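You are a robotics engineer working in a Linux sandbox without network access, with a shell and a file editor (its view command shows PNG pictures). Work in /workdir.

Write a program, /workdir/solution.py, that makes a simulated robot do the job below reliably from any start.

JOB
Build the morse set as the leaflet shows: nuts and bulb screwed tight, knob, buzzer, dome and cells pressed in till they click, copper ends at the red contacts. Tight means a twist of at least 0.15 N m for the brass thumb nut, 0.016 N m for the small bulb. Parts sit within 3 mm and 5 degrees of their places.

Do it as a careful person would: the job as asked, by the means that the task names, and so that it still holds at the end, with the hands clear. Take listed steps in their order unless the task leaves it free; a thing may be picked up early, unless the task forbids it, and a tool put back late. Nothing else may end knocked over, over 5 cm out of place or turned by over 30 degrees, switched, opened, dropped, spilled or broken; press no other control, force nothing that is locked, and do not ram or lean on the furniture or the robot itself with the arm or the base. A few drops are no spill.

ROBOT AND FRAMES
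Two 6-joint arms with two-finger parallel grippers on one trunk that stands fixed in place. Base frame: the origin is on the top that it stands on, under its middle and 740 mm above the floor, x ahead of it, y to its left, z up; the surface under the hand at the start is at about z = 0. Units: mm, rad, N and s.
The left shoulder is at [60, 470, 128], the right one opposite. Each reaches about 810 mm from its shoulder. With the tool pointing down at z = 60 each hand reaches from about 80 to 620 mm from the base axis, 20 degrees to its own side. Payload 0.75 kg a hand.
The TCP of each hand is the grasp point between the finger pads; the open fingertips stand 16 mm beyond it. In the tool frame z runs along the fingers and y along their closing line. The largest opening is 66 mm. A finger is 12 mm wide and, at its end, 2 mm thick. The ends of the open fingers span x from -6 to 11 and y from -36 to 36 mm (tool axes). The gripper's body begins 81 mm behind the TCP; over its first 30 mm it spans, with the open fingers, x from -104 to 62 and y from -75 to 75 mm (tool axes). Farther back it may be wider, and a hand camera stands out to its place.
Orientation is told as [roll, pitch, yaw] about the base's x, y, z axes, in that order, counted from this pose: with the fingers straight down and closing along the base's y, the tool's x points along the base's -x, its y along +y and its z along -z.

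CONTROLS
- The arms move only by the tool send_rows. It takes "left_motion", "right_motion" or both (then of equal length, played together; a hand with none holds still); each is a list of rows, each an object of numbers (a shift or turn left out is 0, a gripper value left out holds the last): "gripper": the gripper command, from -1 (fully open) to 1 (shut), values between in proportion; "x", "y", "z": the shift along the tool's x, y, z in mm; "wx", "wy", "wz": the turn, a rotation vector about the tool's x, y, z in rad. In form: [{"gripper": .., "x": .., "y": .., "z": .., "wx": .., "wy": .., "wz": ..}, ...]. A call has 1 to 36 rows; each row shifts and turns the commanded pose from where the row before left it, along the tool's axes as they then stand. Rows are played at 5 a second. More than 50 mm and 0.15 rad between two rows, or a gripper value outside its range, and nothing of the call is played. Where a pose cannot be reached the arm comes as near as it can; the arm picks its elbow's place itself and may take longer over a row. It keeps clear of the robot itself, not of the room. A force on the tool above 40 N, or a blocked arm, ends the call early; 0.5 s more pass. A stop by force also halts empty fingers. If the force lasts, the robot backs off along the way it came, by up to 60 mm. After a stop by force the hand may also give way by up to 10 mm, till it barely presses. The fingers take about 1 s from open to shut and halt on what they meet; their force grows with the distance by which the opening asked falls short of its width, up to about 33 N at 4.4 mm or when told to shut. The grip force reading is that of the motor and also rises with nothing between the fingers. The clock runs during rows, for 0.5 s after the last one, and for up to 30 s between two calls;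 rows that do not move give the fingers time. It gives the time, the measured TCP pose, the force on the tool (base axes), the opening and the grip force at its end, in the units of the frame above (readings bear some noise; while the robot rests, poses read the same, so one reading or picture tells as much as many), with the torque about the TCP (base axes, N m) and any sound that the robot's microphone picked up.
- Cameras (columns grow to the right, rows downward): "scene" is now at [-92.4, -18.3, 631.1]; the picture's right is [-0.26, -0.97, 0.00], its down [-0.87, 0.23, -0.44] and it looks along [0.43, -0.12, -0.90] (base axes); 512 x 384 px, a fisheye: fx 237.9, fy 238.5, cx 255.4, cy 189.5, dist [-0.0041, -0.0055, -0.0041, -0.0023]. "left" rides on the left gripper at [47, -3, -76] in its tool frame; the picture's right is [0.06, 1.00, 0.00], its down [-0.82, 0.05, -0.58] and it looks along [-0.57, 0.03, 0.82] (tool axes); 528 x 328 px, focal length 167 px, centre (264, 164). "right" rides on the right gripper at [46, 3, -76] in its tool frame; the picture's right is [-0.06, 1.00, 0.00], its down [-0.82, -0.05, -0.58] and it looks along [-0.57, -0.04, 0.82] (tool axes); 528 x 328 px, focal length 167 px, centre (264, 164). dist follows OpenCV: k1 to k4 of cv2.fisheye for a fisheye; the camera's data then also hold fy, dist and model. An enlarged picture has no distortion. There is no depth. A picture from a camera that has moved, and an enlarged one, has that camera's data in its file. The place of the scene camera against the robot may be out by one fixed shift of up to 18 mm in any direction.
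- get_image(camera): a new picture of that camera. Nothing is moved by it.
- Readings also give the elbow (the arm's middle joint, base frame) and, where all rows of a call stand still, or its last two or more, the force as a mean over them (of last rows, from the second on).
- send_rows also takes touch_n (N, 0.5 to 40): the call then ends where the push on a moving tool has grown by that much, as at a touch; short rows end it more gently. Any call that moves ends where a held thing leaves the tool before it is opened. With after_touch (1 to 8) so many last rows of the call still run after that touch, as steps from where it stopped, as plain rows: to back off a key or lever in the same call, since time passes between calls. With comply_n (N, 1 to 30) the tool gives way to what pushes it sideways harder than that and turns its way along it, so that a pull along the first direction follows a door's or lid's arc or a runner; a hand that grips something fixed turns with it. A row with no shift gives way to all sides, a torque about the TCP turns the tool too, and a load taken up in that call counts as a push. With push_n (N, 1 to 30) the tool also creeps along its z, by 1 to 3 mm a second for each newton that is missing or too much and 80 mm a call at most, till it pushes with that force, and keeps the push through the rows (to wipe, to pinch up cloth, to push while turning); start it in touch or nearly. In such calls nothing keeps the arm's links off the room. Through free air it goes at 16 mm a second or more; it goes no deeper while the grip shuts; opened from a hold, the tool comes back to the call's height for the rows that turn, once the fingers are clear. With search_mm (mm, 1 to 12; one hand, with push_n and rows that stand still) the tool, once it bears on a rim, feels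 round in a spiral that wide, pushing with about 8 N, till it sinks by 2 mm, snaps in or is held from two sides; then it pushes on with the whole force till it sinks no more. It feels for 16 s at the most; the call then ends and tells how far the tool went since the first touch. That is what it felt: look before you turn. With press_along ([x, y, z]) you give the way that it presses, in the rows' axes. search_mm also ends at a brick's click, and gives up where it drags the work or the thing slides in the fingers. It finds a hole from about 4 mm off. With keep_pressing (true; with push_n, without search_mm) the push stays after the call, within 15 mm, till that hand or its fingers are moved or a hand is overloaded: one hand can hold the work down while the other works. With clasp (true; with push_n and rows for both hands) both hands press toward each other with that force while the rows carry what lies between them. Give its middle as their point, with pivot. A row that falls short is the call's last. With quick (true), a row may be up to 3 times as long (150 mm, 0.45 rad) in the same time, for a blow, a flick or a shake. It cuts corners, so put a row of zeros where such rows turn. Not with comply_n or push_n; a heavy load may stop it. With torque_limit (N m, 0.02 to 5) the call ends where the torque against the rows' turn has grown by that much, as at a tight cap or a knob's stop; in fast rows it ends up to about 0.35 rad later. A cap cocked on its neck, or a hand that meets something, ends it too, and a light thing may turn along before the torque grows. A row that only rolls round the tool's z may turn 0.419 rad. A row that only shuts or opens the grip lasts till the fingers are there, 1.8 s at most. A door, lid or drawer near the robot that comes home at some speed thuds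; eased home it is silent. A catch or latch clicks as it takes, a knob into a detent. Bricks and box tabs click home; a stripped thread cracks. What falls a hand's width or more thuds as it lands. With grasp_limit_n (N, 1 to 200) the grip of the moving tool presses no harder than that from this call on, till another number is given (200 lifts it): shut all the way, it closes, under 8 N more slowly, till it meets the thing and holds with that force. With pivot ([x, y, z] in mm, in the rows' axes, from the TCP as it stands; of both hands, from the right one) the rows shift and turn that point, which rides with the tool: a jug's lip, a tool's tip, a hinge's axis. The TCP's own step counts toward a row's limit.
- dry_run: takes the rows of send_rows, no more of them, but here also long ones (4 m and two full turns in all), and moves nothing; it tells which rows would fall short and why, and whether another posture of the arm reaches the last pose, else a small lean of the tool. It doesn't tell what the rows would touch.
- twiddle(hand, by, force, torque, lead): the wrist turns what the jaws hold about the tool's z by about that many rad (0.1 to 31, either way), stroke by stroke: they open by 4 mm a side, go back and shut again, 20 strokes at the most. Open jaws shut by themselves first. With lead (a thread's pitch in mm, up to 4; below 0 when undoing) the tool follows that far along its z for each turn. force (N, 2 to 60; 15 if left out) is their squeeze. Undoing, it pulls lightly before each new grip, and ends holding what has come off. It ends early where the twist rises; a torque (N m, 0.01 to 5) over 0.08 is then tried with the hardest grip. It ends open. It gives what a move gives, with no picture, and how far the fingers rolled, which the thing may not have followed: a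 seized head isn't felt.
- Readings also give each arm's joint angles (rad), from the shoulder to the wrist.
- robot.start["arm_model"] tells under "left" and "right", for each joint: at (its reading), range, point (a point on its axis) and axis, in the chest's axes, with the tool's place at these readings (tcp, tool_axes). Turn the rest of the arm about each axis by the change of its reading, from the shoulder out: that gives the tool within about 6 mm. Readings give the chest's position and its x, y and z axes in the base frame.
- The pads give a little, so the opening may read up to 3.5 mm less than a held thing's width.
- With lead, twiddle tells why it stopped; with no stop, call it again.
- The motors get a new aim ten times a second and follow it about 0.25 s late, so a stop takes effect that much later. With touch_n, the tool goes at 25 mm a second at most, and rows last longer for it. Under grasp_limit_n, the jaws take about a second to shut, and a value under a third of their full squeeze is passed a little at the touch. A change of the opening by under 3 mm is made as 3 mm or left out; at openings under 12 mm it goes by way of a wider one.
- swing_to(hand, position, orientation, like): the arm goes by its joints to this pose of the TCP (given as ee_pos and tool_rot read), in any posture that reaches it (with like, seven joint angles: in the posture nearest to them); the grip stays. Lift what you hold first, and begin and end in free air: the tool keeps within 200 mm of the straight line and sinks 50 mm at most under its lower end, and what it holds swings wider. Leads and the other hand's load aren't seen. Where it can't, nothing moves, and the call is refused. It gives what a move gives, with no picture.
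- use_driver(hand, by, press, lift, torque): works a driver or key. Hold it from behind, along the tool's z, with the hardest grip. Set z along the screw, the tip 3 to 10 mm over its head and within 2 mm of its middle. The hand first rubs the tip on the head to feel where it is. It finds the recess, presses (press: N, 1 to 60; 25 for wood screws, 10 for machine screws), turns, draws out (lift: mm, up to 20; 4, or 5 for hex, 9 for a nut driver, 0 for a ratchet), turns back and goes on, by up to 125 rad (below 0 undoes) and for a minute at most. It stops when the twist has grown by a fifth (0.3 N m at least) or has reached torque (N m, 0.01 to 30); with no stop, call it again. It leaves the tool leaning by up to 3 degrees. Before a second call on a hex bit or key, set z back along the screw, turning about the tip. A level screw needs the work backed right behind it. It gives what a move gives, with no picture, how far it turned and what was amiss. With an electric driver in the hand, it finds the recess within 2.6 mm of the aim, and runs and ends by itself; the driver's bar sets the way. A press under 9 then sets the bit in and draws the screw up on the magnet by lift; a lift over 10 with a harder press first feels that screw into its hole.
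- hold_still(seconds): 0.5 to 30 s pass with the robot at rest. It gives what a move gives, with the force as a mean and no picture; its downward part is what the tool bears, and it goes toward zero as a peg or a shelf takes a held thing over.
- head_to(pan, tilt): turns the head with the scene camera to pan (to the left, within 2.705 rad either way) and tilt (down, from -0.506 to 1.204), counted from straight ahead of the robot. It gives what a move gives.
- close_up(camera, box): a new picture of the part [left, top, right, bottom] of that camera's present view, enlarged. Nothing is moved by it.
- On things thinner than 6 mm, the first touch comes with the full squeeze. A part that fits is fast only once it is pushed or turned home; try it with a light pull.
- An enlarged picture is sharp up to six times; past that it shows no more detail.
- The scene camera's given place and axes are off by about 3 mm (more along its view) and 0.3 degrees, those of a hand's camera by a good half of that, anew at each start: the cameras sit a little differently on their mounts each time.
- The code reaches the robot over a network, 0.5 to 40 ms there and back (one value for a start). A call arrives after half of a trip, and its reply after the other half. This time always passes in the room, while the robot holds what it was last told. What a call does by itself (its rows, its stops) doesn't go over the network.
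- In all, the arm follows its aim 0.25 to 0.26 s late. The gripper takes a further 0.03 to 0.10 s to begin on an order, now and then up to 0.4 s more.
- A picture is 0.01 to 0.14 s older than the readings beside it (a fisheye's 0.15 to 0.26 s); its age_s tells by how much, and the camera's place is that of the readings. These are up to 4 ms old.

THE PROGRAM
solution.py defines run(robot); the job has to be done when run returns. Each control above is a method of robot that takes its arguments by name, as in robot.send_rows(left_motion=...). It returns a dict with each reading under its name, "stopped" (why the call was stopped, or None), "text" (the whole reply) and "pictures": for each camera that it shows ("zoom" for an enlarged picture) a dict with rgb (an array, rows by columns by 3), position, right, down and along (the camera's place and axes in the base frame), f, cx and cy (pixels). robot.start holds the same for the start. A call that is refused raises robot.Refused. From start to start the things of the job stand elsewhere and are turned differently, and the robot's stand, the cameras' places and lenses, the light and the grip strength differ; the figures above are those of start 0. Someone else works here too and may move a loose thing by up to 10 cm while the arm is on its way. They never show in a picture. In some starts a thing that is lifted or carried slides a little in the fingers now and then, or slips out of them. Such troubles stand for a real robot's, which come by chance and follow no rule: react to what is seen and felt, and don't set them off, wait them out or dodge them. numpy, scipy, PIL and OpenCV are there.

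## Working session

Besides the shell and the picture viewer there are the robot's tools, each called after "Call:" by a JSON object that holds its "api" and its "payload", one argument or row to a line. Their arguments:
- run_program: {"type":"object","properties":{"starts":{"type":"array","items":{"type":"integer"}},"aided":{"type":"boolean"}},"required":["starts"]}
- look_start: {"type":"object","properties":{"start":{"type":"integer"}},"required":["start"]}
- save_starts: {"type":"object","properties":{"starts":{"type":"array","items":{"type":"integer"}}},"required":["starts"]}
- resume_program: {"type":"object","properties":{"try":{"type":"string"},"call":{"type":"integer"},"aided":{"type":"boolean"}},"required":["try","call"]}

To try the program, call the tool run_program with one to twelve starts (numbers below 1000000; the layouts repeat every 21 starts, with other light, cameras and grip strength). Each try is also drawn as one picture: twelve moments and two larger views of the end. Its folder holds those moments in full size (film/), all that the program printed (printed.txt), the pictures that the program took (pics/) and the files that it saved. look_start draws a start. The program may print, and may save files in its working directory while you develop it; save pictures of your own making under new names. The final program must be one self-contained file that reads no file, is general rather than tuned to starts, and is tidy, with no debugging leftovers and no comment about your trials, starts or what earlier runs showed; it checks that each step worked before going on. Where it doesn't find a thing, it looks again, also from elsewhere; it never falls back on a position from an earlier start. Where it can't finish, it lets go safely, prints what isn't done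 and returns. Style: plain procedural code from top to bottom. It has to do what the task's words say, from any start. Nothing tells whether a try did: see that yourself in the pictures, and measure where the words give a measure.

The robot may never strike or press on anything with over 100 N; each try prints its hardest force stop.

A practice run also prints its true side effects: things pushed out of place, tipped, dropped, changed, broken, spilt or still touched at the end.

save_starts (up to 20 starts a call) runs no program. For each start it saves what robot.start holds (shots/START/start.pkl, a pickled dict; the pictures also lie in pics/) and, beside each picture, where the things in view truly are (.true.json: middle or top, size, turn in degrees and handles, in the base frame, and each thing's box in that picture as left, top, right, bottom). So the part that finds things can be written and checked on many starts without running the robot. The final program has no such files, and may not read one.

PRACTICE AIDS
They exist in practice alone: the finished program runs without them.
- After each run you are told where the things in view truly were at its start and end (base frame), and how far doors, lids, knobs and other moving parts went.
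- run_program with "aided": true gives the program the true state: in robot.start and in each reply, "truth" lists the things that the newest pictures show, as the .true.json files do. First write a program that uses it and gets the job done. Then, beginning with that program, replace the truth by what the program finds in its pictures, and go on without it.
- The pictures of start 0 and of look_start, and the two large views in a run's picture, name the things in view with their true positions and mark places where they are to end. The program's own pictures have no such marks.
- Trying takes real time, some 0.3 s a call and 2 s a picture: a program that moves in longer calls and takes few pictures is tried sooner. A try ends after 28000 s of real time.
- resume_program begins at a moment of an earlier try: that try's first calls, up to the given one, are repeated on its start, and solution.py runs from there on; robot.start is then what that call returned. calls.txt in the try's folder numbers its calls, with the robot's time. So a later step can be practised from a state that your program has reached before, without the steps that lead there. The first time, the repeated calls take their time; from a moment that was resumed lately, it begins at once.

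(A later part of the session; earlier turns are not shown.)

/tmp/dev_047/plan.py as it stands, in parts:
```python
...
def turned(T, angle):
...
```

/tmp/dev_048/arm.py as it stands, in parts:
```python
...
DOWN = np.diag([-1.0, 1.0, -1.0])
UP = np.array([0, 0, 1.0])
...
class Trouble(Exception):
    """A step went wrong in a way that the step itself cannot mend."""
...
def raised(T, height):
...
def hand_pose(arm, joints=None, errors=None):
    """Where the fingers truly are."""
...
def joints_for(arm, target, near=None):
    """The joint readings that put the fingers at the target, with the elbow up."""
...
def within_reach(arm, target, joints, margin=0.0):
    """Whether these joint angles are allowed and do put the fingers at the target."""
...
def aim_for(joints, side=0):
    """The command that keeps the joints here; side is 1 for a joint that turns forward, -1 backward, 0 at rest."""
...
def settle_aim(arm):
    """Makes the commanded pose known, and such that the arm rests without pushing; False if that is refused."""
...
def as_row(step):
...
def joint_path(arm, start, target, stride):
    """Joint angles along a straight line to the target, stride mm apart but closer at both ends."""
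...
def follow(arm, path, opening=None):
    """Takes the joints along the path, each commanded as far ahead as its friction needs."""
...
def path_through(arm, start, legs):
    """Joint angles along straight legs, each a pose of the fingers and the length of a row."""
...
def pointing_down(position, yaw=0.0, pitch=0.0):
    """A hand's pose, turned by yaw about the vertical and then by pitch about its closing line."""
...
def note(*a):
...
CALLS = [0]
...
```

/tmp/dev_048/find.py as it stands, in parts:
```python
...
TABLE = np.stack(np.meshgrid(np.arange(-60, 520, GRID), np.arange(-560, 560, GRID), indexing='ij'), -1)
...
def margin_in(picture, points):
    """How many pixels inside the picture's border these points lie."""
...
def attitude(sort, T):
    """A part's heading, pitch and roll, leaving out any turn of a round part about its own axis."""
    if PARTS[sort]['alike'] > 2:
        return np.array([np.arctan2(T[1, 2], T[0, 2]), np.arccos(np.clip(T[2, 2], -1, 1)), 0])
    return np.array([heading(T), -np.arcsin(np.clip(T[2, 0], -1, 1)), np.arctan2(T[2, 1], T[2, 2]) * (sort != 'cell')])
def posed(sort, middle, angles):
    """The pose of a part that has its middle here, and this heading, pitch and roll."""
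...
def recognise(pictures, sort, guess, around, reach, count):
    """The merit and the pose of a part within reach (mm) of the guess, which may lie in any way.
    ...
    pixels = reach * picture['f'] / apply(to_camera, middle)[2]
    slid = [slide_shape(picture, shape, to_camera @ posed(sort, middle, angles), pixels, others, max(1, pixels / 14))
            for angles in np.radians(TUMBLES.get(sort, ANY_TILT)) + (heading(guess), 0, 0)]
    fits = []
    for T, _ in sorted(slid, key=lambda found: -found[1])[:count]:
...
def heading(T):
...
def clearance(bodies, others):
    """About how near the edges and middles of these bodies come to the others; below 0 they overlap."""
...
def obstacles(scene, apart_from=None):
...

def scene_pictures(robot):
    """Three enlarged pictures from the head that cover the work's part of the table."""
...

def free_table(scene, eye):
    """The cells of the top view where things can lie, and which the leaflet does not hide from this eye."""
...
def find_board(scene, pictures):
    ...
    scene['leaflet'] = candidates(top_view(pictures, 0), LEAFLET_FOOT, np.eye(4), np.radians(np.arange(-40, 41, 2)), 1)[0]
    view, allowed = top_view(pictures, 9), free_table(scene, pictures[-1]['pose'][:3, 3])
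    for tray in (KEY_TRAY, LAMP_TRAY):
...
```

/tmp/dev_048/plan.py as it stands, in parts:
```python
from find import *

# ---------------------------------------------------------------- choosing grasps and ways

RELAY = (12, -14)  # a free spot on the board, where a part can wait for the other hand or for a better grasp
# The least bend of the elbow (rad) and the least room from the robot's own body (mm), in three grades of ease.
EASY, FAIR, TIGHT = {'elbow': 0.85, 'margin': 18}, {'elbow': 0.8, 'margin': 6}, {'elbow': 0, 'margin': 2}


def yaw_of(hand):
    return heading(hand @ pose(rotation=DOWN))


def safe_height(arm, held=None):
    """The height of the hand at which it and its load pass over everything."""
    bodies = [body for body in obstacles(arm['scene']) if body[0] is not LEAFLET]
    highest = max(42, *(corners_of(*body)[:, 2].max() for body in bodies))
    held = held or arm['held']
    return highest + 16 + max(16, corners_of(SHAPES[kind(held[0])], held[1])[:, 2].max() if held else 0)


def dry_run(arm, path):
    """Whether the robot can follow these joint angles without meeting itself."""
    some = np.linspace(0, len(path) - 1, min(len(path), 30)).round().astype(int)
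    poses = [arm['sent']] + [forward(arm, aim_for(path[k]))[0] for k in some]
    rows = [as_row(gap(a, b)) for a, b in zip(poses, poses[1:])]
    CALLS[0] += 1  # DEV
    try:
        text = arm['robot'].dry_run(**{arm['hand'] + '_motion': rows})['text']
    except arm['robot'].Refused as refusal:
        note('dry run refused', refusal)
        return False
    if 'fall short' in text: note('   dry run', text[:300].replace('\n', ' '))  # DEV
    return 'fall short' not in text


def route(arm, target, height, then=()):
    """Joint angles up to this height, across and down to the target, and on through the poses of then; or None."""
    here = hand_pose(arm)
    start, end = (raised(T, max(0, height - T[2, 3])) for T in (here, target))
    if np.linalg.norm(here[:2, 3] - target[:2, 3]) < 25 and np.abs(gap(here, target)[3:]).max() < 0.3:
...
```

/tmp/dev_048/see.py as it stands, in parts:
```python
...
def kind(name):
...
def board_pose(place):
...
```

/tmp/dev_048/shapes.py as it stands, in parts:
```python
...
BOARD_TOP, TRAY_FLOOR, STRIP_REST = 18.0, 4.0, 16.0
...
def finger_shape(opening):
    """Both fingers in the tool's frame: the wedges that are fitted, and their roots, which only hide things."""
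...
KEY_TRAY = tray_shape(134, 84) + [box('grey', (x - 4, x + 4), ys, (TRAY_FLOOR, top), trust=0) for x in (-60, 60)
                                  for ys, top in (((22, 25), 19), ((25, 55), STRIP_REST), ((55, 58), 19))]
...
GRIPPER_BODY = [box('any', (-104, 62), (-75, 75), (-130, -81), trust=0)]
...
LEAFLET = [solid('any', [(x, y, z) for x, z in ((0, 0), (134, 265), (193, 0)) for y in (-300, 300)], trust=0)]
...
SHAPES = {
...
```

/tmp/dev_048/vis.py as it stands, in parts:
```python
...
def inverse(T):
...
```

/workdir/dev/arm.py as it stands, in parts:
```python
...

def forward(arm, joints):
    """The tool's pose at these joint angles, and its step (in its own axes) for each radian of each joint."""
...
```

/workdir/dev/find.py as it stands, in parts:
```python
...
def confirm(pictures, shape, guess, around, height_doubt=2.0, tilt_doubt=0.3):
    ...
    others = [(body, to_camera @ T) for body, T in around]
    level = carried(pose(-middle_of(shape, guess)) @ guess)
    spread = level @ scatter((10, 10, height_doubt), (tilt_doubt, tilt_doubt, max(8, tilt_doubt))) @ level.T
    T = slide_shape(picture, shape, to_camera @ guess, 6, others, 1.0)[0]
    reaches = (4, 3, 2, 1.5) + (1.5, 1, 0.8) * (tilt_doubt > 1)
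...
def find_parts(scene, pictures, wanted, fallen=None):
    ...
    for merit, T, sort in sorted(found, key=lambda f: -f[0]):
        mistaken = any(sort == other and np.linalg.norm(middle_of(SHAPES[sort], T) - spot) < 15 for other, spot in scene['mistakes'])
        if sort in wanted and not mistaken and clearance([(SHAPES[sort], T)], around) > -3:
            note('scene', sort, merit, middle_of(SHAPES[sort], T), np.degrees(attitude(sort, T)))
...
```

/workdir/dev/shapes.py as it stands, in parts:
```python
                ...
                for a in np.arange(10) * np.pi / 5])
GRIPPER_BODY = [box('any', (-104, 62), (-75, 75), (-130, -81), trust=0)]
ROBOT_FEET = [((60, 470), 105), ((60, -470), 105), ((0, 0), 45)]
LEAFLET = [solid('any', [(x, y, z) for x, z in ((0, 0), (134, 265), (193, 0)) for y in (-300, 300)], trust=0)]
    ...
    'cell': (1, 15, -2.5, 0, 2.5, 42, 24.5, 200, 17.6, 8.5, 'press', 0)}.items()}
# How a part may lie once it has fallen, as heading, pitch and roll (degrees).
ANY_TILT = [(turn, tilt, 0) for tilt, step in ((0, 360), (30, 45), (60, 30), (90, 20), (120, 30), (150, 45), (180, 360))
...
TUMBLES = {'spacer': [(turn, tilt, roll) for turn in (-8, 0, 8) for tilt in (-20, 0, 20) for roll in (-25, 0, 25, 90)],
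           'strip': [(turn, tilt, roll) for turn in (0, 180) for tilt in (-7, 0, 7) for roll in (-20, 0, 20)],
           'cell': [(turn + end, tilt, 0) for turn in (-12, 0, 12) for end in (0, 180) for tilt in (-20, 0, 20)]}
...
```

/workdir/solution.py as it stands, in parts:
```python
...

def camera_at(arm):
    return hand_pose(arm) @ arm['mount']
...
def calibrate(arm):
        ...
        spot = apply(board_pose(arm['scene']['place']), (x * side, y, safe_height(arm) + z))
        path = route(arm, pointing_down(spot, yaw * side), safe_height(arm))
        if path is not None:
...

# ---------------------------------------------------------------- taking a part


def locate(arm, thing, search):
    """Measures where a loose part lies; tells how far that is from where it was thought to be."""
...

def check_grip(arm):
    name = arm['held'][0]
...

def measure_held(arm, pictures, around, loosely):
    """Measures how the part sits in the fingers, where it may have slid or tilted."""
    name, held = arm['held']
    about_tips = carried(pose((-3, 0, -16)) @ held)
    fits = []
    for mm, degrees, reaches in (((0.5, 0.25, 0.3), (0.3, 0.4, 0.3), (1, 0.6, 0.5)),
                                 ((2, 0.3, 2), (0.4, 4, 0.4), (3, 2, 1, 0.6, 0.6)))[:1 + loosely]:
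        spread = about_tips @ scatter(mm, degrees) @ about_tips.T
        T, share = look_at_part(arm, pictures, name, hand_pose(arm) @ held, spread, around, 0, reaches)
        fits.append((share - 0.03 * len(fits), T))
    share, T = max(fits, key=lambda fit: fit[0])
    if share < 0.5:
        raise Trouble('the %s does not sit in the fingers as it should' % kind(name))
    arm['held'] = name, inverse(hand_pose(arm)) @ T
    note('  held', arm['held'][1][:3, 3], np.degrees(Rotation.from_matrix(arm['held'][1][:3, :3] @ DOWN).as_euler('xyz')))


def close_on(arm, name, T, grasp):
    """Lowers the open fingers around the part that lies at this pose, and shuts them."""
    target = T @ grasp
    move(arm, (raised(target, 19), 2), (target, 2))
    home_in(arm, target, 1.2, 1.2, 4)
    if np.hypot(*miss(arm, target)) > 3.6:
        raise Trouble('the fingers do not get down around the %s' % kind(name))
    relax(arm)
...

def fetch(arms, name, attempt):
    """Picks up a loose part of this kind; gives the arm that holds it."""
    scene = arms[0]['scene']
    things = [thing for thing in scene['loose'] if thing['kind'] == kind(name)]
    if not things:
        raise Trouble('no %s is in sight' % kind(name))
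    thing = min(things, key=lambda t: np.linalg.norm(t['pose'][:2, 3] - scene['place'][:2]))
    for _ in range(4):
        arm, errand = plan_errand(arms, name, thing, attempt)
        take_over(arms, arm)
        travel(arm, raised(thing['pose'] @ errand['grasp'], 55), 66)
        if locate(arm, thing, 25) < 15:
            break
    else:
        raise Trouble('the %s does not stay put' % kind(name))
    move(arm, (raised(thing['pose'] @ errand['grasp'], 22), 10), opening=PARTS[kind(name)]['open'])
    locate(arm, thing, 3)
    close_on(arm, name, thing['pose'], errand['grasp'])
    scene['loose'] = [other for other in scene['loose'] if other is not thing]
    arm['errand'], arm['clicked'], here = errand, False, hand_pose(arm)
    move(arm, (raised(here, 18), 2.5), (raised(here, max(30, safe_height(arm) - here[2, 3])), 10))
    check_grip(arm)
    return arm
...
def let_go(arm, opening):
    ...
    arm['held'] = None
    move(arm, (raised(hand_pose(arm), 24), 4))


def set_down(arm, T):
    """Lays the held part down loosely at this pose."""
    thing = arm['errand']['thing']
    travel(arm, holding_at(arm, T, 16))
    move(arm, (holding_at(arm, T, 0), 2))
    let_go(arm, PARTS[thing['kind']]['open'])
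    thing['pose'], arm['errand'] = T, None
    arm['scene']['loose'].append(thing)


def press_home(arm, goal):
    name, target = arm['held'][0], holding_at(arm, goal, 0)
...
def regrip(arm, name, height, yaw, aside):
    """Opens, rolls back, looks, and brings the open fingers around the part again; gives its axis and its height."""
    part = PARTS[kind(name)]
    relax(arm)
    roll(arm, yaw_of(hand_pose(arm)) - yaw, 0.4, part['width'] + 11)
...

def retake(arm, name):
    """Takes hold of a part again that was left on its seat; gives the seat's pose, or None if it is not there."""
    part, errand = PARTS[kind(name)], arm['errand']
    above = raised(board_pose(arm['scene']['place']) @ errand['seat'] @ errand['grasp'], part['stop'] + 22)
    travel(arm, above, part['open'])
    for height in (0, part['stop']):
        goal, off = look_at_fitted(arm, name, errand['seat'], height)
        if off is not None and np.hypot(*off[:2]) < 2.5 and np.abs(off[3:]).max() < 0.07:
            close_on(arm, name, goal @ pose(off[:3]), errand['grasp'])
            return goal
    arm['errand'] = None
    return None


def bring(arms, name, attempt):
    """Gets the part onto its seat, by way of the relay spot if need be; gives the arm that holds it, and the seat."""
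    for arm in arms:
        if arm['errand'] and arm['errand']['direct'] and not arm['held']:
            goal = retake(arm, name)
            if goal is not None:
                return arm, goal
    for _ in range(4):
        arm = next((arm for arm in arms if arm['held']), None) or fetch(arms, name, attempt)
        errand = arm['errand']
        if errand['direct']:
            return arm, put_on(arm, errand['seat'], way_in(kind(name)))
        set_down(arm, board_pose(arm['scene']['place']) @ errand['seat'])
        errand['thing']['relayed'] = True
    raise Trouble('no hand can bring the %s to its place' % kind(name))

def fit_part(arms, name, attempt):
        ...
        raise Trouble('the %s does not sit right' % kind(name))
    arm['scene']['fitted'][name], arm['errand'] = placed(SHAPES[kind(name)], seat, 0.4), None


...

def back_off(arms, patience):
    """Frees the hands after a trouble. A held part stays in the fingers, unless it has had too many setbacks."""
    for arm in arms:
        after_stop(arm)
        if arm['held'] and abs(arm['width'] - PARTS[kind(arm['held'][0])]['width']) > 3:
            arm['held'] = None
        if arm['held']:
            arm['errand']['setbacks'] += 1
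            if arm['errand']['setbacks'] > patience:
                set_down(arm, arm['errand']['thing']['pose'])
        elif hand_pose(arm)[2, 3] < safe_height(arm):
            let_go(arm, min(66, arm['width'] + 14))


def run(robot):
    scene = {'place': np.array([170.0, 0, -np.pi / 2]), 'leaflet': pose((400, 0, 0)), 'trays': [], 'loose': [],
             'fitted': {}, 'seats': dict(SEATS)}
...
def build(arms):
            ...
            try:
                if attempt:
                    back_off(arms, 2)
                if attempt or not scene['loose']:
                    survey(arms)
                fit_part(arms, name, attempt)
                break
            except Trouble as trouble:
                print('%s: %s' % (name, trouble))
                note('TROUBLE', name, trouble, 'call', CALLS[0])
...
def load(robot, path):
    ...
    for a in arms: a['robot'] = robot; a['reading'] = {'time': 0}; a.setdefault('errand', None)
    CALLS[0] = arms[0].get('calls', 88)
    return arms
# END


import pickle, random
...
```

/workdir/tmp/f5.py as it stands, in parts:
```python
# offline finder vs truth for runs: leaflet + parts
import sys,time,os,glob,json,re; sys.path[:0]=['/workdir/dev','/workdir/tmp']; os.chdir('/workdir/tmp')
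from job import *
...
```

```bash
cd /workdir && cat > tmp/e48.py <<'E'
import sys; sys.path.insert(0,'/workdir/tmp')
from ed import *
sub('shapes', """GRIPPER_BODY = [box('any', (-104, 62), (-75, 75), (-130, -81), trust=0)]
ROBOT_FEET = [((60, 470), 105), ((60, -470), 105), ((0, 0), 45)]""",
"""GRIPPER_BODY = [box('any', (-104, 62), (-75, 75), (-130, -81), trust=0), box('any', (-50, 50), (-50, 50), (-240, -130), trust=0)]
ROBOT_FEET = [((0, 0), 45)] + [((x, y), radius) for x, radius in ((60, 120), (-40, 70)) for y in (-470, 470)]""")
sub('shapes', """# How a part may lie once it has fallen""",
"""ROUND = ('nut', 'knob', 'buzzer', 'bulb', 'dome')
# Further grips, for a part that lies awkwardly: the point between the pads, the hand's turns about the part's x and z
# (degrees), and the part's width there.
OTHER_GRIPS = {'spacer': [(*grip, 0, width) for x in (-25, 0, 25)
                          for *grip, width in (((x, 0, 9), 0, 20.8), ((x, 3, 6), -90, 11))],
               'strip': [((x, 0, z), 0, 0, 18.9) for x in (-60, -30, -6, 25, 55) for z in (-4, 0.5)] + [((90, 0, 5), 0, 90, 4.5)],
               'cell': [((x, 0, z), 0, 0, 24) for x in (-12, 0, 12) for z in (0.5, 7)] + [((0, 0, 3), 0, 90, 48.5)]}
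# How a part may lie once it has fallen""")
sub('shapes', """'strip': [(turn, tilt, roll) for turn in (0, 180) for tilt in (-7, 0, 7) for roll in (-20, 0, 20)],""",
"""'strip': [(turn, tilt, roll) for turn in (0, 180) for tilt in (-7, 0, 7) for roll in (-20, 0, 20)],""")
sub('arm', """def forward(arm, joints):""", """def tilt_of(T, upright=UP):
    \"\"\"How far the pose's z leans from this direction.\"\"\"
    return np.arccos(np.clip(T[:3, 2] @ upright, -1, 1))


def forward(arm, joints):""")
sub('find', """    if PARTS[sort]['alike'] > 2:
        return np.array([np.arctan2(T[1, 2], T[0, 2]), np.arccos(np.clip(T[2, 2], -1, 1)), 0])""",
"""    if sort in ROUND:
        return np.array([np.arctan2(T[1, 2], T[0, 2]), tilt_of(T), 0])""")
sub('find', """    slid = [slide_shape(picture, shape, to_camera @ posed(sort, middle, angles), pixels, others, max(1, pixels / 14))
            for angles in np.radians(TUMBLES.get(sort, ANY_TILT)) + (heading(guess), 0, 0)]
""", """    shifts = [x * guess[:3, 0] for x in (range(-48, 49, 24) if sort == 'strip' else [0])]
    slid = [slide_shape(picture, shape, to_camera @ posed(sort, middle + shift, angles), pixels, others, max(1, pixels / 14))
            for shift in shifts for angles in np.radians(TUMBLES.get(sort, ANY_TILT)) + (heading(guess), 0, 0)]
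""")
fn('find','scene_pictures','''
def scene_pictures(robot, pan):
    """Three enlarged pictures from the head that cover the work's part of the table."""
    robot.head_to(pan=pan, tilt=1.2)
    whole, pictures = robot.get_image(camera='scene')['pictures']['scene'], []
    for y in (260, -290, 0):
        ray = apply(inverse(camera_pose(whole)), (170, y, 10))
        middle = whole['f'] * np.arctan2(np.hypot(*ray[:2]), ray[2]) * unit(ray[:2]) + (whole['cx'], whole['cy'])
        window = np.r_[middle - 70, middle + 70].round().astype(int).tolist()
        pictures.append(robot.close_up(camera='scene', box=window)['pictures']['zoom'])
        pictures[-1]['pose'] = camera_pose(pictures[-1])
    CALLS[0] += 5  # DEV
    return pictures
''')
fn('find','free_table','''
def free_table(scene, pictures):
    """The cells of the top view where things can lie, and which these pictures from one place show."""
    cells, eye = np.concatenate([TABLE, 0 * TABLE[..., :1]], -1), pictures[0]['pose'][:3, 3]
    leaflet = pose(-eye) @ scene['leaflet'] @ pose((-16, 0, 0))
    allowed = np.isinf(cast_rays([(LEAFLET, leaflet)], cells.reshape(-1, 3) - eye)[0]).reshape(TABLE.shape[:2])
    for middle, radius in ROBOT_FEET:
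        allowed &= np.linalg.norm(TABLE - middle, axis=-1) > radius
    return allowed & np.any([margin_in(picture, cells)[0] > 10 for picture in pictures], 0)
''')
sub('find', "free_table(scene, pictures[-1]['pose'][:3, 3])", "free_table(scene, pictures)", 5)

open('/workdir/dev/plan.py','w').write('''from find import *

# ---------------------------------------------------------------- choosing grips and ways

RELAY = (12, -14)  # a free spot on the board, where a part can wait for the other hand or for a better grip
# The least bend of the elbow (rad) and the least room from the robot's own body (mm), in three grades of ease.
EASY, FAIR, TIGHT = {'elbow': 0.85, 'margin': 18}, {'elbow': 0.8, 'margin': 6}, {'elbow': 0, 'margin': 2}


def yaw_of(hand):
    return heading(hand @ pose(rotation=DOWN))


def safe_height(arm, *poses):
    """The height at which the hand and its load, which may droop, pass over everything: upright or turned like these."""
    highest = max(42, *(corners_of(*body)[:, 2].max() for body in obstacles(arm['scene']) if body[0] is not LEAFLET))
    corners = np.r_[corners_of(GRIPPER_BODY, np.eye(4)), [(0, 0, 16)]]
    if arm['held']:
        corners = np.r_[corners, corners_of(SHAPES[kind(arm['held'][0])], arm['held'][1])]
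    hanging = np.concatenate([corners @ turn.T for turn in [DOWN, *(T[:3, :3] for T in poses)]])
    return highest + 16 - (hanging[:, 2] - 0.08 * np.linalg.norm(hanging[:, :2], axis=1)).min()


def dry_run(arm, path):
    """Whether the robot can follow these joint angles without meeting itself."""
    some = np.linspace(0, len(path) - 1, min(len(path), 30)).round().astype(int)
    poses = [arm['sent']] + [forward(arm, aim_for(path[k]))[0] for k in some]
    rows = [as_row(gap(a, b)) for a, b in zip(poses, poses[1:])]
    CALLS[0] += 1  # DEV
    try:
        text = arm['robot'].dry_run(**{arm['hand'] + '_motion': rows})['text']
    except arm['robot'].Refused as refusal:
        note('dry run refused', refusal)
        return False
    if 'fall short' in text: note('   dry run', text[:300].replace('\\n', ' '))  # DEV
    return 'fall short' not in text


def route(arm, target, spare=0, then=()):
    """Joint angles up to a safe height, across and down to the target, and on through the poses of then; or None."""
    here = hand_pose(arm)
    height = safe_height(arm, here, target) + spare
    start, end = (raised(T, max(0, height - T[2, 3])) for T in (here, target))
    if np.linalg.norm(here[:2, 3] - target[:2, 3]) < 25 and np.abs(gap(here, target)[3:]).max() < 0.3:
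        ways = [[(raised(here, max(0, target[2, 3] - here[2, 3])), 12)]]
    else:
        middle = (start[:3, 3] + end[:3, 3]) / 2
        out = np.r_[max(middle[0], 200), middle[1:]]
        ways = [[(start, 12)] + [(T, 35) for T in [*way, end]]
                for way in ([], [pointing_down(out)], [pose(out, start[:3, :3]), pose(out, end[:3, :3])])]
        ways.append([(raised(here, 12), 6), (pointing_down(out, yaw_of(here)), 20), (end, 35)])
    for way in ways:
        stops = way + [(target, 10)]
        legs = [leg for leg, last in zip(stops, [(here,)] + stops) if np.abs(gap(last[0], leg[0])).max() > 1e-3]
        try:
            path = path_through(arm, arm['joints'], legs or [(target, 2)])
            more = [joint_path(arm, path[-1], T, 30)[-1] for T in then]
        except Trouble:
            continue
        if dry_run(arm, path[::len(path) // 20 + 1] + path[-1:] + more):
            return path
    return None


def travel(arm, target, opening=None):
    settle_aim(arm)
    path = route(arm, target)
    if path is None:
        raise Trouble('there is no way there')
    follow(arm, path, opening)


def park(arm):
    spot = pointing_down((290, 480 if arm['hand'] == 'left' else -480, 230))
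    if np.linalg.norm(hand_pose(arm)[:3, 3] - spot[:3, 3]) > 30:
        travel(arm, spot)


def awkwardness(arm, T, fingers, around, preferred, ease):
    """How poorly this pose suits the hand; infinite where it is out of reach or too close to something."""
    room = clearance([(fingers + GRIPPER_BODY, T)], around)
    if room < 1:
        return np.inf
    poses = T, raised(T, max(0, safe_height(arm, T) + 12 - T[2, 3]))
    joints = [joints_for(arm, U) for U in poses]
    if joints[0][2] < ease['elbow'] or not all(within_reach(arm, U, q, 0.05) and q[4] > 0.3 for U, q in zip(poses, joints)):
        return np.inf
    yaw = np.angle(np.exp(1j * (yaw_of(T) - preferred)))
    return abs(yaw) + 4 * tilt_of(T, -UP) ** 2 + 0.4 * max(0, 7 - room) + 3 * max(0, 0.9 - joints[0][2])


def workable(arms, arm, T, margin):
    """Whether the hand can get to this pose, with this much room around it. The other arm is parked for it."""
    park(*(other for other in arms if other is not arm))
    around = [pose(margin * np.array(way)) @ T for way in ((1, 0, -0.5), (0, 1, -0.5), (-1, 0, -0.5), (0, -1, -0.5))]
    return route(arm, raised(T, 30), 12, around) is not None


def grips_for(sort, usual):
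    """Ways to hold a part: the hand's pose in the part's frame, the part's width there, and the fingers' opening."""
    part = PARTS[sort]
    spots = [((part['along'], 0, part['tips'] + 3), 0, 0, part['width'])] + ([] if usual else OTHER_GRIPS.get(sort, []))
    pitches = [0] if usual else range(-180, 180, 10) if sort in ROUND else (-30, 0, 30)
    return [{'pose': pose(point, Rotation.from_euler('XZY', (roll, turn + flip, pitch), True).as_matrix() @ DOWN)
             @ pose((-part['aside'], 0, -13)), 'width': width, 'open': part['open'] if usual else width + 11}
            for point, roll, turn, width in spots for flip in (0, 180)[:1 + (part['alike'] == 1 or roll != 0)]
            for pitch in pitches]


def ways_to_lie(sort, poses, grip):
    """The like poses of a part that leave the hand in this grip above it, and not on its side for a round part."""
    count = PARTS[sort]['alike']
    alike = [turned(T, 2 * np.pi * k / count) for T in poses for k in range(count)]
    return [T for T in alike if tilt_of(T @ grip['pose'], -UP) < 1.1 and (abs(T[2, 1]) < 0.15 or sort not in ROUND)]


def plan_transfer(arms, thing, goals, usual, preferred, ease):
    """The best way to take the thing to one of the goals: an arm, its grip, and the poses at both ends; or None."""
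    sort, options = thing['kind'], []
    around = obstacles(arms[0]['scene'], thing)
    for grip in grips_for(sort, usual):
        fingers, ways = finger_shape(grip['open']), [ways_to_lie(sort, poses, grip) for poses in ([thing['pose']], goals)]
        for arm in arms if all(ways) else []:
            ends = []
            for poses, yaw in zip(ways, (preferred, PARTS[sort]['yaw'])):
                if all(ends):
                    costs = [(awkwardness(arm, T @ grip['pose'], fingers, around, yaw, ease), T) for T in poses]
                    ends.append(sorted((cost for cost in costs if cost[0] < np.inf), key=lambda cost: cost[0]))
            if all(ends):
                options.append((ends[0][0][0] + ends[1][0][0], arm, grip, ends))
    for _, arm, grip, ends in sorted(options, key=lambda option: option[0])[:12]:
        chosen = [next((T for _, T in end if workable(arms, arm, T @ grip['pose'], ease['margin'])), None) for end in ends]
        if all(T is not None for T in chosen):
            return arm, grip, *chosen
    return None


def waiting_places(arms, thing, tilt):
    """The poses in which a part can be let go, tilted so far, to wait. A lying one gets its top toward a shoulder."""
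    sort, scene = thing['kind'], arms[0]['scene']
    if sort == 'strip':
        return [T @ pose((0, 40, STRIP_REST), (0, 0, turn)) for tray, T in scene['trays'] if tray is KEY_TRAY for turn in (0, np.pi)]
    spot, around, places = apply(board_pose(scene['place']), (*RELAY, BOARD_TOP)), obstacles(scene, thing), []
    for turn in scene['place'][2] + np.radians(np.arange(0, 360, 30) if tilt or sort not in ROUND else [0]):
        T = posed(sort, spot, (turn, tilt, 0) if sort in ROUND else (turn, 0, tilt))
        T = raised(T, BOARD_TOP - corners_of(SHAPES[sort], T)[:, 2].min())
        handy = tilt < 0.9 or any(unit(arm['points'][0] - spot) @ T[:3, 2] > 0.6 * np.sin(tilt) for arm in arms)
        if handy and clearance([(SHAPES[sort], raised(T, 1))], around) > 0:
            places.append(T)
    return places


def plan_errand(arms, name, thing, attempt):
    """Chooses an arm and a grip that take the thing to its seat, or else to a place where it lies better."""
    scene, sort = arms[0]['scene'], thing['kind']
    board, tilt = board_pose(scene['place']), tilt_of(thing['pose'])
    # The goal (None for the seat, else the tilt in which it is to wait), whether the grip is the usual one, the ease.
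    choices = [(None, True, EASY), (None, True, FAIR), (0, True, FAIR), (None, True, TIGHT), (0, False, FAIR), (0, False, TIGHT)]
    choices += [(tilt - less, False, TIGHT) for less in np.radians([90, 70, 40, 0]) if tilt - less > 0.25 and sort != 'strip']
    for goal, usual, ease in choices:
        direct = goal is None or (goal == 0 and sort == 'bulb')
        if not direct and thing.get('relayed') and abs(goal - tilt) < 0.1 and usual:
            continue
        goals = [board @ scene['seats'][name]] if direct else waiting_places(arms, thing, goal)
        plan = plan_transfer(arms, thing, goals, usual, 1.1 * attempt, ease)
        if plan:
            arm, grip, thing['pose'], end = plan
            note('PLAN', name, arm['hand'], 'direct' if direct else 'relay %d' % np.degrees(goal), usual, ease['margin'], 'yaw', np.degrees([yaw_of(T @ grip['pose']) for T in plan[2:]]), 'tilt', np.degrees([tilt_of(T @ grip['pose'], -UP) for T in plan[2:]]), 'grip', apply(grip['pose'], (PARTS[sort]['aside'], 0, 13)), grip['width'])
            return arm, {'thing': thing, 'grip': grip, 'seat': inverse(board) @ end, 'direct': direct, 'setbacks': 0, 'misses': 0}
    raise Trouble('no hand can take the %s where it lies' % sort)
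''')
E
python tmp/e48.py && sed -n 1,5p dev/plan.py
```

```text
from find import *

# ---------------------------------------------------------------- choosing grips and ways

RELAY = (12, -14)  # a free spot on the board, where a part can wait for the other hand or for a better grip
```

```bash
cd /workdir && cat > tmp/e49.py <<'E'
import sys; sys.path.insert(0,'/workdir/tmp')
from ed import *
sub('plan', """        if not direct and thing.get('relayed') and abs(goal - tilt) < 0.1 and usual:""", """        if not direct and thing.get('relayed') and abs(goal - tilt) < 0.25:""")
sub('plan', """            return arm, {'thing': thing, 'grip': grip, 'seat': inverse(board) @ end, 'direct': direct, 'setbacks': 0, 'misses': 0}""",
"""            return arm, {'thing': thing, 'grip': grip, 'seat': inverse(board) @ end, 'direct': direct, 'usual': usual,
                         'setbacks': 0, 'misses': 0}""")
sub('find', """        mistaken = any(sort == other and np.linalg.norm(middle_of(SHAPES[sort], T) - spot) < 15 for other, spot in scene['mistakes'])
        if sort in wanted and not mistaken and clearance""", """        if sort in wanted and clearance""")
fn('job','survey','''
def survey(arms, fallen=None, pan=0.0):
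    """Finds the board and the loose parts anew, with both arms out of the way; parts of one kind may have fallen."""
    robot, scene = arms[0]['robot'], arms[0]['scene']
    for arm in arms:
        park(arm)
    pictures = scene_pictures(robot, pan)
    for p in pictures: snap('scene', p)  # DEV
    if not find_board(scene, pictures):
        raise Trouble('the board is not in sight')
    wanted = [name for name in SEATS if name not in scene['fitted']][any(arm['held'] for arm in arms):]
    scene['loose'] = []
    find_parts(scene, pictures, map(kind, wanted), fallen)
''')
sub('job', "path = route(arm, pointing_down(spot, yaw * side), safe_height(arm))", "path = route(arm, pointing_down(spot, yaw * side))")
fn('job','locate','''
def look_down_on(arms, views, points):
    """A picture of these points from the hand that gets best to one of the views (each a cost and a pose); or None."""
    fingers, around = finger_shape(66), obstacles(arms[0]['scene'])
    options = [(cost + awkwardness(arm, T, fingers, around, 0, TIGHT), arm, T) for arm in arms for cost, T in views]
    for cost, arm, T in sorted(options, key=lambda option: option[0]):
        if cost < np.inf and workable(arms, arm, T, 2):
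            take_over(arms, arm)
            travel(arm, T, 66)
            return {**photograph(arm, points, 38), 'pose': camera_at(arm)}
    return None


def inspect(arms, thing):
    """Looks closely at how a part lies that may have fallen; False if it is not there."""
    sort, guess = thing['kind'], thing['pose']
    shape = SHAPES[sort]
    size = np.ptp(corners_of(shape, np.eye(4)), axis=0).max()
    views = [(size / 50 * abs(np.cos(turn)) + back / 20,
              pointing_down(middle_of(shape, guess) + (-back, 0, 57 + size / 2), heading(guess) + turn))
             for turn in np.arange(8) * np.pi / 4 for back in (0, 40)]
    picture = look_down_on(arms, views, corners_of(shape, guess))
    if picture is None:
        return False
    merit, T = recognise([picture], sort, guess, obstacles(arms[0]['scene'], thing), 14, 8)
    note('INSPECT', sort, merit, middle_of(shape, T), np.degrees(attitude(sort, T)))
    snap('inspect', picture, [(shape, inverse(picture['pose']) @ T)])
    thing['fallen'] = tilt_of(T) > 0.04
    thing['pose'] = T if thing['fallen'] else pose(T[:3, 3], (0, 0, heading(T)))
    return merit > 0.35


def forget(scene, thing):
    scene['loose'] = [other for other in scene['loose'] if other is not thing]


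def seek(arms, sort, thoroughly):
    """A loose part of this kind. One that the head has not shown is sought with the hands' cameras."""
    scene = arms[0]['scene']
    for spot in [None] + SEARCH_SPOTS * thoroughly:
        if spot is not None:
            views = [(0, pointing_down((spot[0] - back, spot[1], 190), yaw)) for yaw in (0, -0.8, 0.8) for back in (30, -30)]
            picture = look_down_on(arms, views, [(spot[0] + x, spot[1] + y, 0) for x in (-60, 60) for y in (-90, 90)])
            if picture is not None:
                find_parts(scene, [picture], [sort], sort)
        for thing in sorted(scene['loose'], key=lambda t: np.linalg.norm(t['pose'][:2, 3] - scene['place'][:2])):
            if thing['kind'] == sort:
                if not thing['fallen'] or inspect(arms, thing):
                    return thing
                forget(scene, thing)
    raise Trouble('no %s is in sight' % sort)


def locate(arm, thing, search):
    """Measures where a loose part lies; tells how far that is from where it was thought to be."""
    sort, guess = thing['kind'], thing['pose']
    askew = thing['fallen'] or tilt_of(hand_pose(arm), -UP) > 0.1
    height, tilt = (2, 2) if askew else (0.5, 0.3)
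    spread = level_scatter(SHAPES[sort], guess, (2 + search, 2 + search, height), (tilt, tilt, 2 + search / 6))
    picture = photograph(arm, corners_of(SHAPES[sort], guess), 8 + 1.2 * search)
    T, share = look_at_part(arm, [picture], sort, guess, spread, obstacles(arm['scene'], thing), search)
    if share < 0.5:
        raise Trouble('the %s is not where it was' % sort)
    step = gap(guess, T) * (1, 1, askew, askew and sort != 'cell', askew, sort not in ROUND)
    thing['pose'] = nudged(guess, step)
    return np.linalg.norm(step[:3])
''')
sub('see', '''def camera_at(arm):''', '''def level_scatter(shape, T, mm, degrees):
    """The same for a shape at this pose, but along and about level axes through its middle."""
    level = carried(pose(-middle_of(shape, T)) @ T)
    return level @ scatter(mm, degrees) @ level.T


def camera_at(arm):''')
sub('find', """    level = carried(pose(-middle_of(shape, guess)) @ guess)
    spread = level @ scatter((10, 10, height_doubt), (tilt_doubt, tilt_doubt, max(8, tilt_doubt))) @ level.T
""", """    spread = level_scatter(shape, guess, (10, 10, height_doubt), (tilt_doubt, tilt_doubt, max(8, tilt_doubt)))
""")
sub('job', "# ---------------------------------------------------------------- taking a part\n", """# ---------------------------------------------------------------- taking a part

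SEARCH_SPOTS = [(x, y) for y in (0, 220, -220) for x in (230, 110)] + [(330, 420), (330, -420)]
""")
fn('job','check_grip','''
def holds(arm):
    return abs(arm['width'] - arm['errand']['grip']['width']) < 3


def check_grip(arm):
    if not holds(arm):
        name, arm['held'] = arm['held'][0], None
        raise Trouble('the %s is not in the fingers' % kind(name))
''')
fn('job','measure_held','''
def measure_held(arm, pictures, around, loosely):
    """Measures how the part sits in the fingers, where it may have slid or tilted."""
    name, held = arm['held']
    tips = pose((3, 0, 16))
    about_tips = carried(inverse(tips) @ held)

    def fit(tilt, mm, degrees, reaches, penalty):
        guess = hand_pose(arm) @ nudged(tips, (0, 0, 0, 0, tilt, 0)) @ inverse(tips) @ held
        spread = about_tips @ scatter(mm, degrees) @ about_tips.T
        T, share = look_at_part(arm, pictures, name, guess, spread, around, 6 * bool(tilt), reaches)
        return share - penalty, T

    fits, slid = [fit(0, (0.5, 0.25, 0.3), (0.3, 0.4, 0.3), (1, 0.6, 0.5), 0)], ((2, 0.3, 2), (0.4, 4, 0.4), (3, 2, 1, 0.6, 0.6))
    if loosely:
        fits.append(fit(0, *slid, 0.03))
        if max(share for share, _ in fits) < 0.57:
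            fits += [fit(tilt, *slid, 0.1) for tilt in (-0.45, -0.3, -0.15, 0.15, 0.3, 0.45)]
    share, T = max(fits, key=lambda found: found[0])
    if share < 0.5:
        raise Trouble('the %s does not sit in the fingers as it should' % kind(name))
    arm['held'] = name, inverse(hand_pose(arm)) @ T
    note('  held', arm['held'][1][:3, 3], np.degrees(Rotation.from_matrix(arm['held'][1][:3, :3] @ DOWN).as_euler('xyz')))
''')
fn('job','close_on','''
def close_on(arm, name, T):
    """Lowers the open fingers around the part that lies at this pose, and shuts them."""
    grip = arm['errand']['grip']['pose']
    target = T @ grip
    move(arm, (raised(target, 19), 2), (target, 2))
    home_in(arm, target, 1.2, 1.2, 4)
    if np.hypot(*miss(arm, target)) > 3.6:
        raise Trouble('the fingers do not get down around the %s' % kind(name))
    relax(arm)
    held = inverse(hand_pose(arm)) @ T
    set_fingers(arm, 0, grasp_limit_n=PARTS[kind(name)]['squeeze'])
    held[1, 3] = inverse(grip)[1, 3]
    arm['held'] = name, held
    check_grip(arm)
''')
fn('job','plan_errand','')
fn('job','fetch','''
def fetch(arms, name, attempt):
    """Picks up a loose part of this kind; gives the arm that holds it."""
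    thing = seek(arms, kind(name), attempt > 0)
    for _ in range(4):
        arm, errand = plan_errand(arms, name, thing, attempt)
        take_over(arms, arm)
        travel(arm, raised(thing['pose'] @ errand['grip']['pose'], 55), 66)
        if locate(arm, thing, 25) < 15:
            break
    else:
        raise Trouble('the %s does not stay put' % kind(name))
    move(arm, (raised(thing['pose'] @ errand['grip']['pose'], 22), 10), opening=errand['grip']['open'])
    locate(arm, thing, 3)
    arm['errand'], arm['clicked'] = errand, False
    close_on(arm, name, thing['pose'])
    forget(arm['scene'], thing)
    here = hand_pose(arm)
    move(arm, (raised(here, 18), 2.5), (raised(here, max(30, safe_height(arm, here) - here[2, 3])), 10))
    check_grip(arm)
    return arm
''')
fn('job','put_on','''
def put_on(arm, name):
    """Brings the held part over its seat and lowers it, each try a little farther aside; gives the seat's pose."""
    errand, steps = arm['errand'], way_in(kind(name))
    seat, hover, stop = errand['seat'], steps[0][0][1] + 3.5, steps[-1][-1][1]
    travel(arm, holding_at(arm, board_pose(arm['scene']['place']) @ seat, hover + 7))
    for _ in range(6):
        aside = pose(rotation=(0, 0, 2.4 * errand['misses']))[:3, 0] * min(1.2, 0.15 * errand['misses'])
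        goal = pose(aside) @ sight(arm, seat, True)
        move(arm, (holding_at(arm, goal @ pose((steps[0][0][0], 0, 0)), hover), 1.5))
        goal = pose(aside) @ sight(arm, seat)
        if lower(arm, goal, steps):
            goal = sight(arm, seat, True)
            off = (hand_pose(arm) @ arm['held'][1] - goal)[:3, 3]
            if np.hypot(*off[:2]) < 2 and off[2] < stop + 2.5:
                return goal
        errand['misses'] += 1
        move(arm, (holding_at(arm, goal, hover + 6), 2.5))
    raise Trouble('the %s does not go on' % kind(name))
''')
sub('job', "move(arm, (raised(hand_pose(arm), 24), 4))", "move(arm, (hand_pose(arm) @ pose((0, 0, -24)), 4))")
fn('job','set_down','''
def set_down(arm, T):
    """Lays the held part down loosely at this pose."""
    errand, thing = arm['errand'], arm['errand']['thing']
    travel(arm, holding_at(arm, T, 16))
    move(arm, (holding_at(arm, T, 0), 2))
    let_go(arm, errand['grip']['open'])
    thing.update(relayed=abs(tilt_of(T) - tilt_of(thing['pose'])) < 0.25, fallen=not errand['usual'], pose=T)
    arm['scene']['loose'].append(thing)
    arm['errand'] = None
''')
fn('job','retake','''
def retake(arm, name):
    """Takes hold of a part again that was left on its seat; gives the seat's pose, or None if it is not there."""
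    errand, stop = arm['errand'], PARTS[kind(name)]['stop']
    above = raised(board_pose(arm['scene']['place']) @ errand['seat'] @ errand['grip']['pose'], stop + 22)
    travel(arm, above, errand['grip']['open'])
    for height in (0, stop):
        goal, off = look_at_fitted(arm, name, errand['seat'], height)
        if off is not None and np.hypot(*off[:2]) < 2.5 and np.abs(off[3:]).max() < 0.07:
            close_on(arm, name, goal @ pose(off[:3]))
            return goal
    arm['errand'] = None
    return None


def leave_standing(arms, arm, name):
    """Lets go of a part on its seat, for a hand to take it again from straight above."""
    thing = {'kind': kind(name), 'pose': hand_pose(arm) @ arm['held'][1]}
    let_go(arm, arm['errand']['grip']['open'])
    arm['errand'] = None
    arm, errand = plan_errand(arms, name, thing, 0)
    take_over(arms, arm)
    arm['errand'] = errand
''')
fn('job','bring','''
def bring(arms, name, attempt):
    """Gets the part onto its seat, by way of a waiting place if need be; gives the arm that holds it, and the seat."""
    for _ in range(7):
        arm = next((arm for arm in arms if arm['errand']), None) or fetch(arms, name, attempt)
        if arm['held'] and not arm['errand']['direct']:
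            set_down(arm, board_pose(arm['scene']['place']) @ arm['errand']['seat'])
            continue
        goal = put_on(arm, name) if arm['held'] else retake(arm, name)
        if goal is not None:
            if PARTS[kind(name)]['fix'] != 'screw' or tilt_of(hand_pose(arm), -UP) < 0.12:
                return arm, goal
            leave_standing(arms, arm, name)
    raise Trouble('no hand can bring the %s to its place' % kind(name))
''')
sub('job', """    arm['scene']['fitted'][name], arm['errand'] = placed(SHAPES[kind(name)], seat, 0.4), None
""", """    scene['fitted'][name], arm['errand'] = placed(SHAPES[kind(name)], seat, 0.4), None
    scene['loose'] = [t for t in scene['loose'] if np.linalg.norm((t['pose'] - goal)[:2, 3]) > 15]
""")
sub('job', """    part = PARTS[kind(name)]
    if name == 'knob' and""", """    part, scene = PARTS[kind(name)], arms[0]['scene']
    if name == 'knob' and""")
fn('job','back_off','''
def back_off(arms, patience):
    """Frees the hands after a trouble. A held part stays in the fingers, unless it has had too many setbacks."""
    for arm in arms:
        after_stop(arm)
        if arm['held'] and holds(arm):
            arm['errand']['setbacks'] += 1
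            if arm['errand']['setbacks'] > patience:
                set_down(arm, arm['errand']['thing']['pose'])
            continue
        arm['held'] = None
        if arm['errand'] and not arm['errand']['direct']:
            arm['errand'] = None
        if hand_pose(arm)[2, 3] < safe_height(arm):
            let_go(arm, min(66, arm['width'] + 14))
''')
sub('job', """                if attempt:
                    back_off(arms, 2)
                if attempt or not scene['loose']:
                    survey(arms)
""", """                if attempt:
                    back_off(arms, 2)
                    survey(arms, kind(name), 0.2 * (attempt % 3 - 1))
                elif not scene['loose']:
                    survey(arms)
""")
sub('job', "except Trouble as trouble:\n                print('%s: %s'", "except (Trouble, arms[0]['robot'].Refused, np.linalg.LinAlgError) as trouble:\n                print('%s: %s'")
sub('job', """    CALLS[0] = arms[0].get('calls', 88)
""", """    CALLS[0] = arms[0].get('calls', 88)
    sc = arms[0]['scene']
    sc['trays'] = [(KEY_TRAY if len(t) == len(KEY_TRAY) else LAMP_TRAY, T) for t, T in sc['trays']]
    for t in sc['loose']: t.setdefault('fallen', False)
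""")
E
python tmp/e49.py && python dev/build.py dev && python -m pyflakes solution.py; cd tmp && OMP_NUM_THREADS=1 python f5.py '044*' '045*' 2>&1 | cut -c1-230
```

```text
1816 lines
044_start10 t 5.1 7.9 leaflet err [6. 2.] 0.0 | [0.96 1.02 1.12] knob 0.99 spacer 0.96 buzzer 0.91 dome 0.81 bulb 0.80 cell 0.75 strip 0.75 cell 0.65 nut 0.60 nut 0.60 n 10
044_start11 t 3.7 8.5 leaflet err None None | [1.01 1.05 1.13] knob 0.99 spacer 0.96 buzzer 0.87 bulb 0.81 dome 0.79 cell 0.77 strip 0.74 cell 0.66 nut 0.57 nut 0.55 n 10
044_start12 t 4.3 8.2 leaflet err [ -2. -40.] -1.0 | [1.03 1.06 1.13] knob 0.99 spacer 0.96 buzzer 0.88 bulb 0.86 dome 0.80 cell 0.74 strip 0.73 cell 0.66 nut 0.64 nut 0.59 n 10
/044_start2 t 4.1 8.4 leaflet err [ 2. -2.] 0.0 | [0.93 0.97 1.05] knob 0.99 spacer 0.96 buzzer 0.89 bulb 0.85 dome 0.81 strip 0.76 cell 0.74 cell 0.70 nut 0.65 nut 0.64 n 10
/044_start3 t 4.4 8.3 leaflet err [  5. -44.] 0.0 | [1.04 1.08 1.15] knob 0.99 spacer 0.94 buzzer 0.90 bulb 0.82 dome 0.81 cell 0.75 strip 0.74 cell 0.69 nut 0.63 nut 0.59 n 10
/044_start5 t 4.7 9.2 leaflet err [-2.  1.] -1.0 | [0.91 0.96 1.04] knob 0.99 spacer 0.96 buzzer 0.87 dome 0.80 bulb 0.79 strip 0.78 cell 0.76 cell 0.64 nut 0.59 nut 0.53 n 10
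/044_start6 t 4.4 8.8 leaflet err [  2. -19.] 0.0 | [0.95 0.96 1.05] knob 0.99 spacer 0.97 buzzer 0.86 bulb 0.81 cell 0.75 strip 0.70 cell 0.67 dome 0.65 nut 0.58 nut 0.54 n 10
/044_start7 t 4.4 7.9 leaflet err [11. 43.] 0.0 | [0.97 1.   1.09] knob 0.99 spacer 0.96 buzzer 0.91 bulb 0.82 dome 0.80 strip 0.74 cell 0.67 cell 0.61 nut 0.60 nut 0.59 n 10
/044_start8 t 4.3 8.2 leaflet err [ -3. -50.] -1.0 | [0.92 1.01 1.09] knob 0.99 spacer 0.92 buzzer 0.85 bulb 0.85 dome 0.79 cell 0.76 strip 0.74 cell 0.65 nut 0.59 nut 0.55 n 10
/044_start9 t 4.2 8.4 leaflet err [  4. -56.] -1.0 | [1.04 1.07 1.13] knob 0.99 spacer 0.96 buzzer 0.90 bulb 0.81 dome 0.80 strip 0.71 cell 0.66 nut 0.61 nut 0.60 cell 0.59 n 10
045_start13 t 4.1 7.8 leaflet err None None | [0.98 1.02 1.09] knob 0.99 spacer 0.96 buzzer 0.89 bulb 0.83 dome 0.81 cell 0.74 strip 0.73 cell 0.71 nut 0.65 nut 0.60 n 10
045_start14 t 4.0 7.3 leaflet err [ -4. -58.] -1.0 | [1.04 1.11 1.21] knob 0.99 spacer 0.96 buzzer 0.90 bulb 0.83 dome 0.81 cell 0.75 strip 0.73 cell 0.64 nut 0.60 nut 0.59 n 10
045_start15 t 4.1 8.1 leaflet err [ -1. -39.] -1.0 | [0.99 1.02 1.12] knob 0.99 spacer 0.94 buzzer 0.90 bulb 0.83 dome 0.79 cell 0.74 strip 0.71 cell 0.67 nut 0.62 nut 0.60 n 10
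045_start16 t 4.2 7.5 leaflet err [  7. -38.] 0.0 | [1.02 1.01 1.11] knob 0.99 spacer 0.97 buzzer 0.86 bulb 0.82 dome 0.79 cell 0.74 strip 0.73 nut 0.65 cell 0.64 nut 0.56 n 10
045_start17 t 4.1 7.3 leaflet err None None | [1.02 1.05 1.13] knob 0.99 spacer 0.96 buzzer 0.91 bulb 0.86 dome 0.82 strip 0.71 cell 0.70 nut 0.63 cell 0.62 nut 0.61 n 10
045_start18 t 3.8 7.1 leaflet err [1. 1.] 1.0 | [1.04 1.08 1.17] knob 0.99 spacer 0.95 buzzer 0.90 bulb 0.84 dome 0.80 cell 0.75 strip 0.74 cell 0.67 nut 0.63 nut 0.59 n 10
045_start19 t 3.5 6.8 leaflet err [ -4. -54.] -1.0 | [1.15 1.17 1.22] knob 0.99 spacer 0.95 buzzer 0.85 bulb 0.83 dome 0.78 cell 0.71 strip 0.69 nut 0.57 cell 0.56 nut 0.50 n 10
045_start21 t 3.5 6.9 leaflet err [ 11. -56.] -1.0 | [1.05 1.1  1.21] spacer 0.97 knob 0.91 buzzer 0.90 bulb 0.84 dome 0.79 strip 0.73 cell 0.71 nut 0.64 cell 0.64 nut 0.64 n 10
045_start29 t 3.6 7.0 leaflet err [ -1. -54.] -1.0 | [0.95 0.97 1.03] spacer 0.97 knob 0.92 buzzer 0.89 bulb 0.86 dome 0.79 cell 0.70 strip 0.70 cell 0.66 nut 0.60 nut 0.56 n 10
045_start30 t 3.6 7.0 leaflet err [  6. -66.] -1.0 | [0.98 1.03 1.11] knob 0.99 spacer 0.97 buzzer 0.92 bulb 0.87 dome 0.82 strip 0.71 cell 0.68 nut 0.62 nut 0.62 cell 0.60 n 10
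python3.13: No module named pyflakes
```

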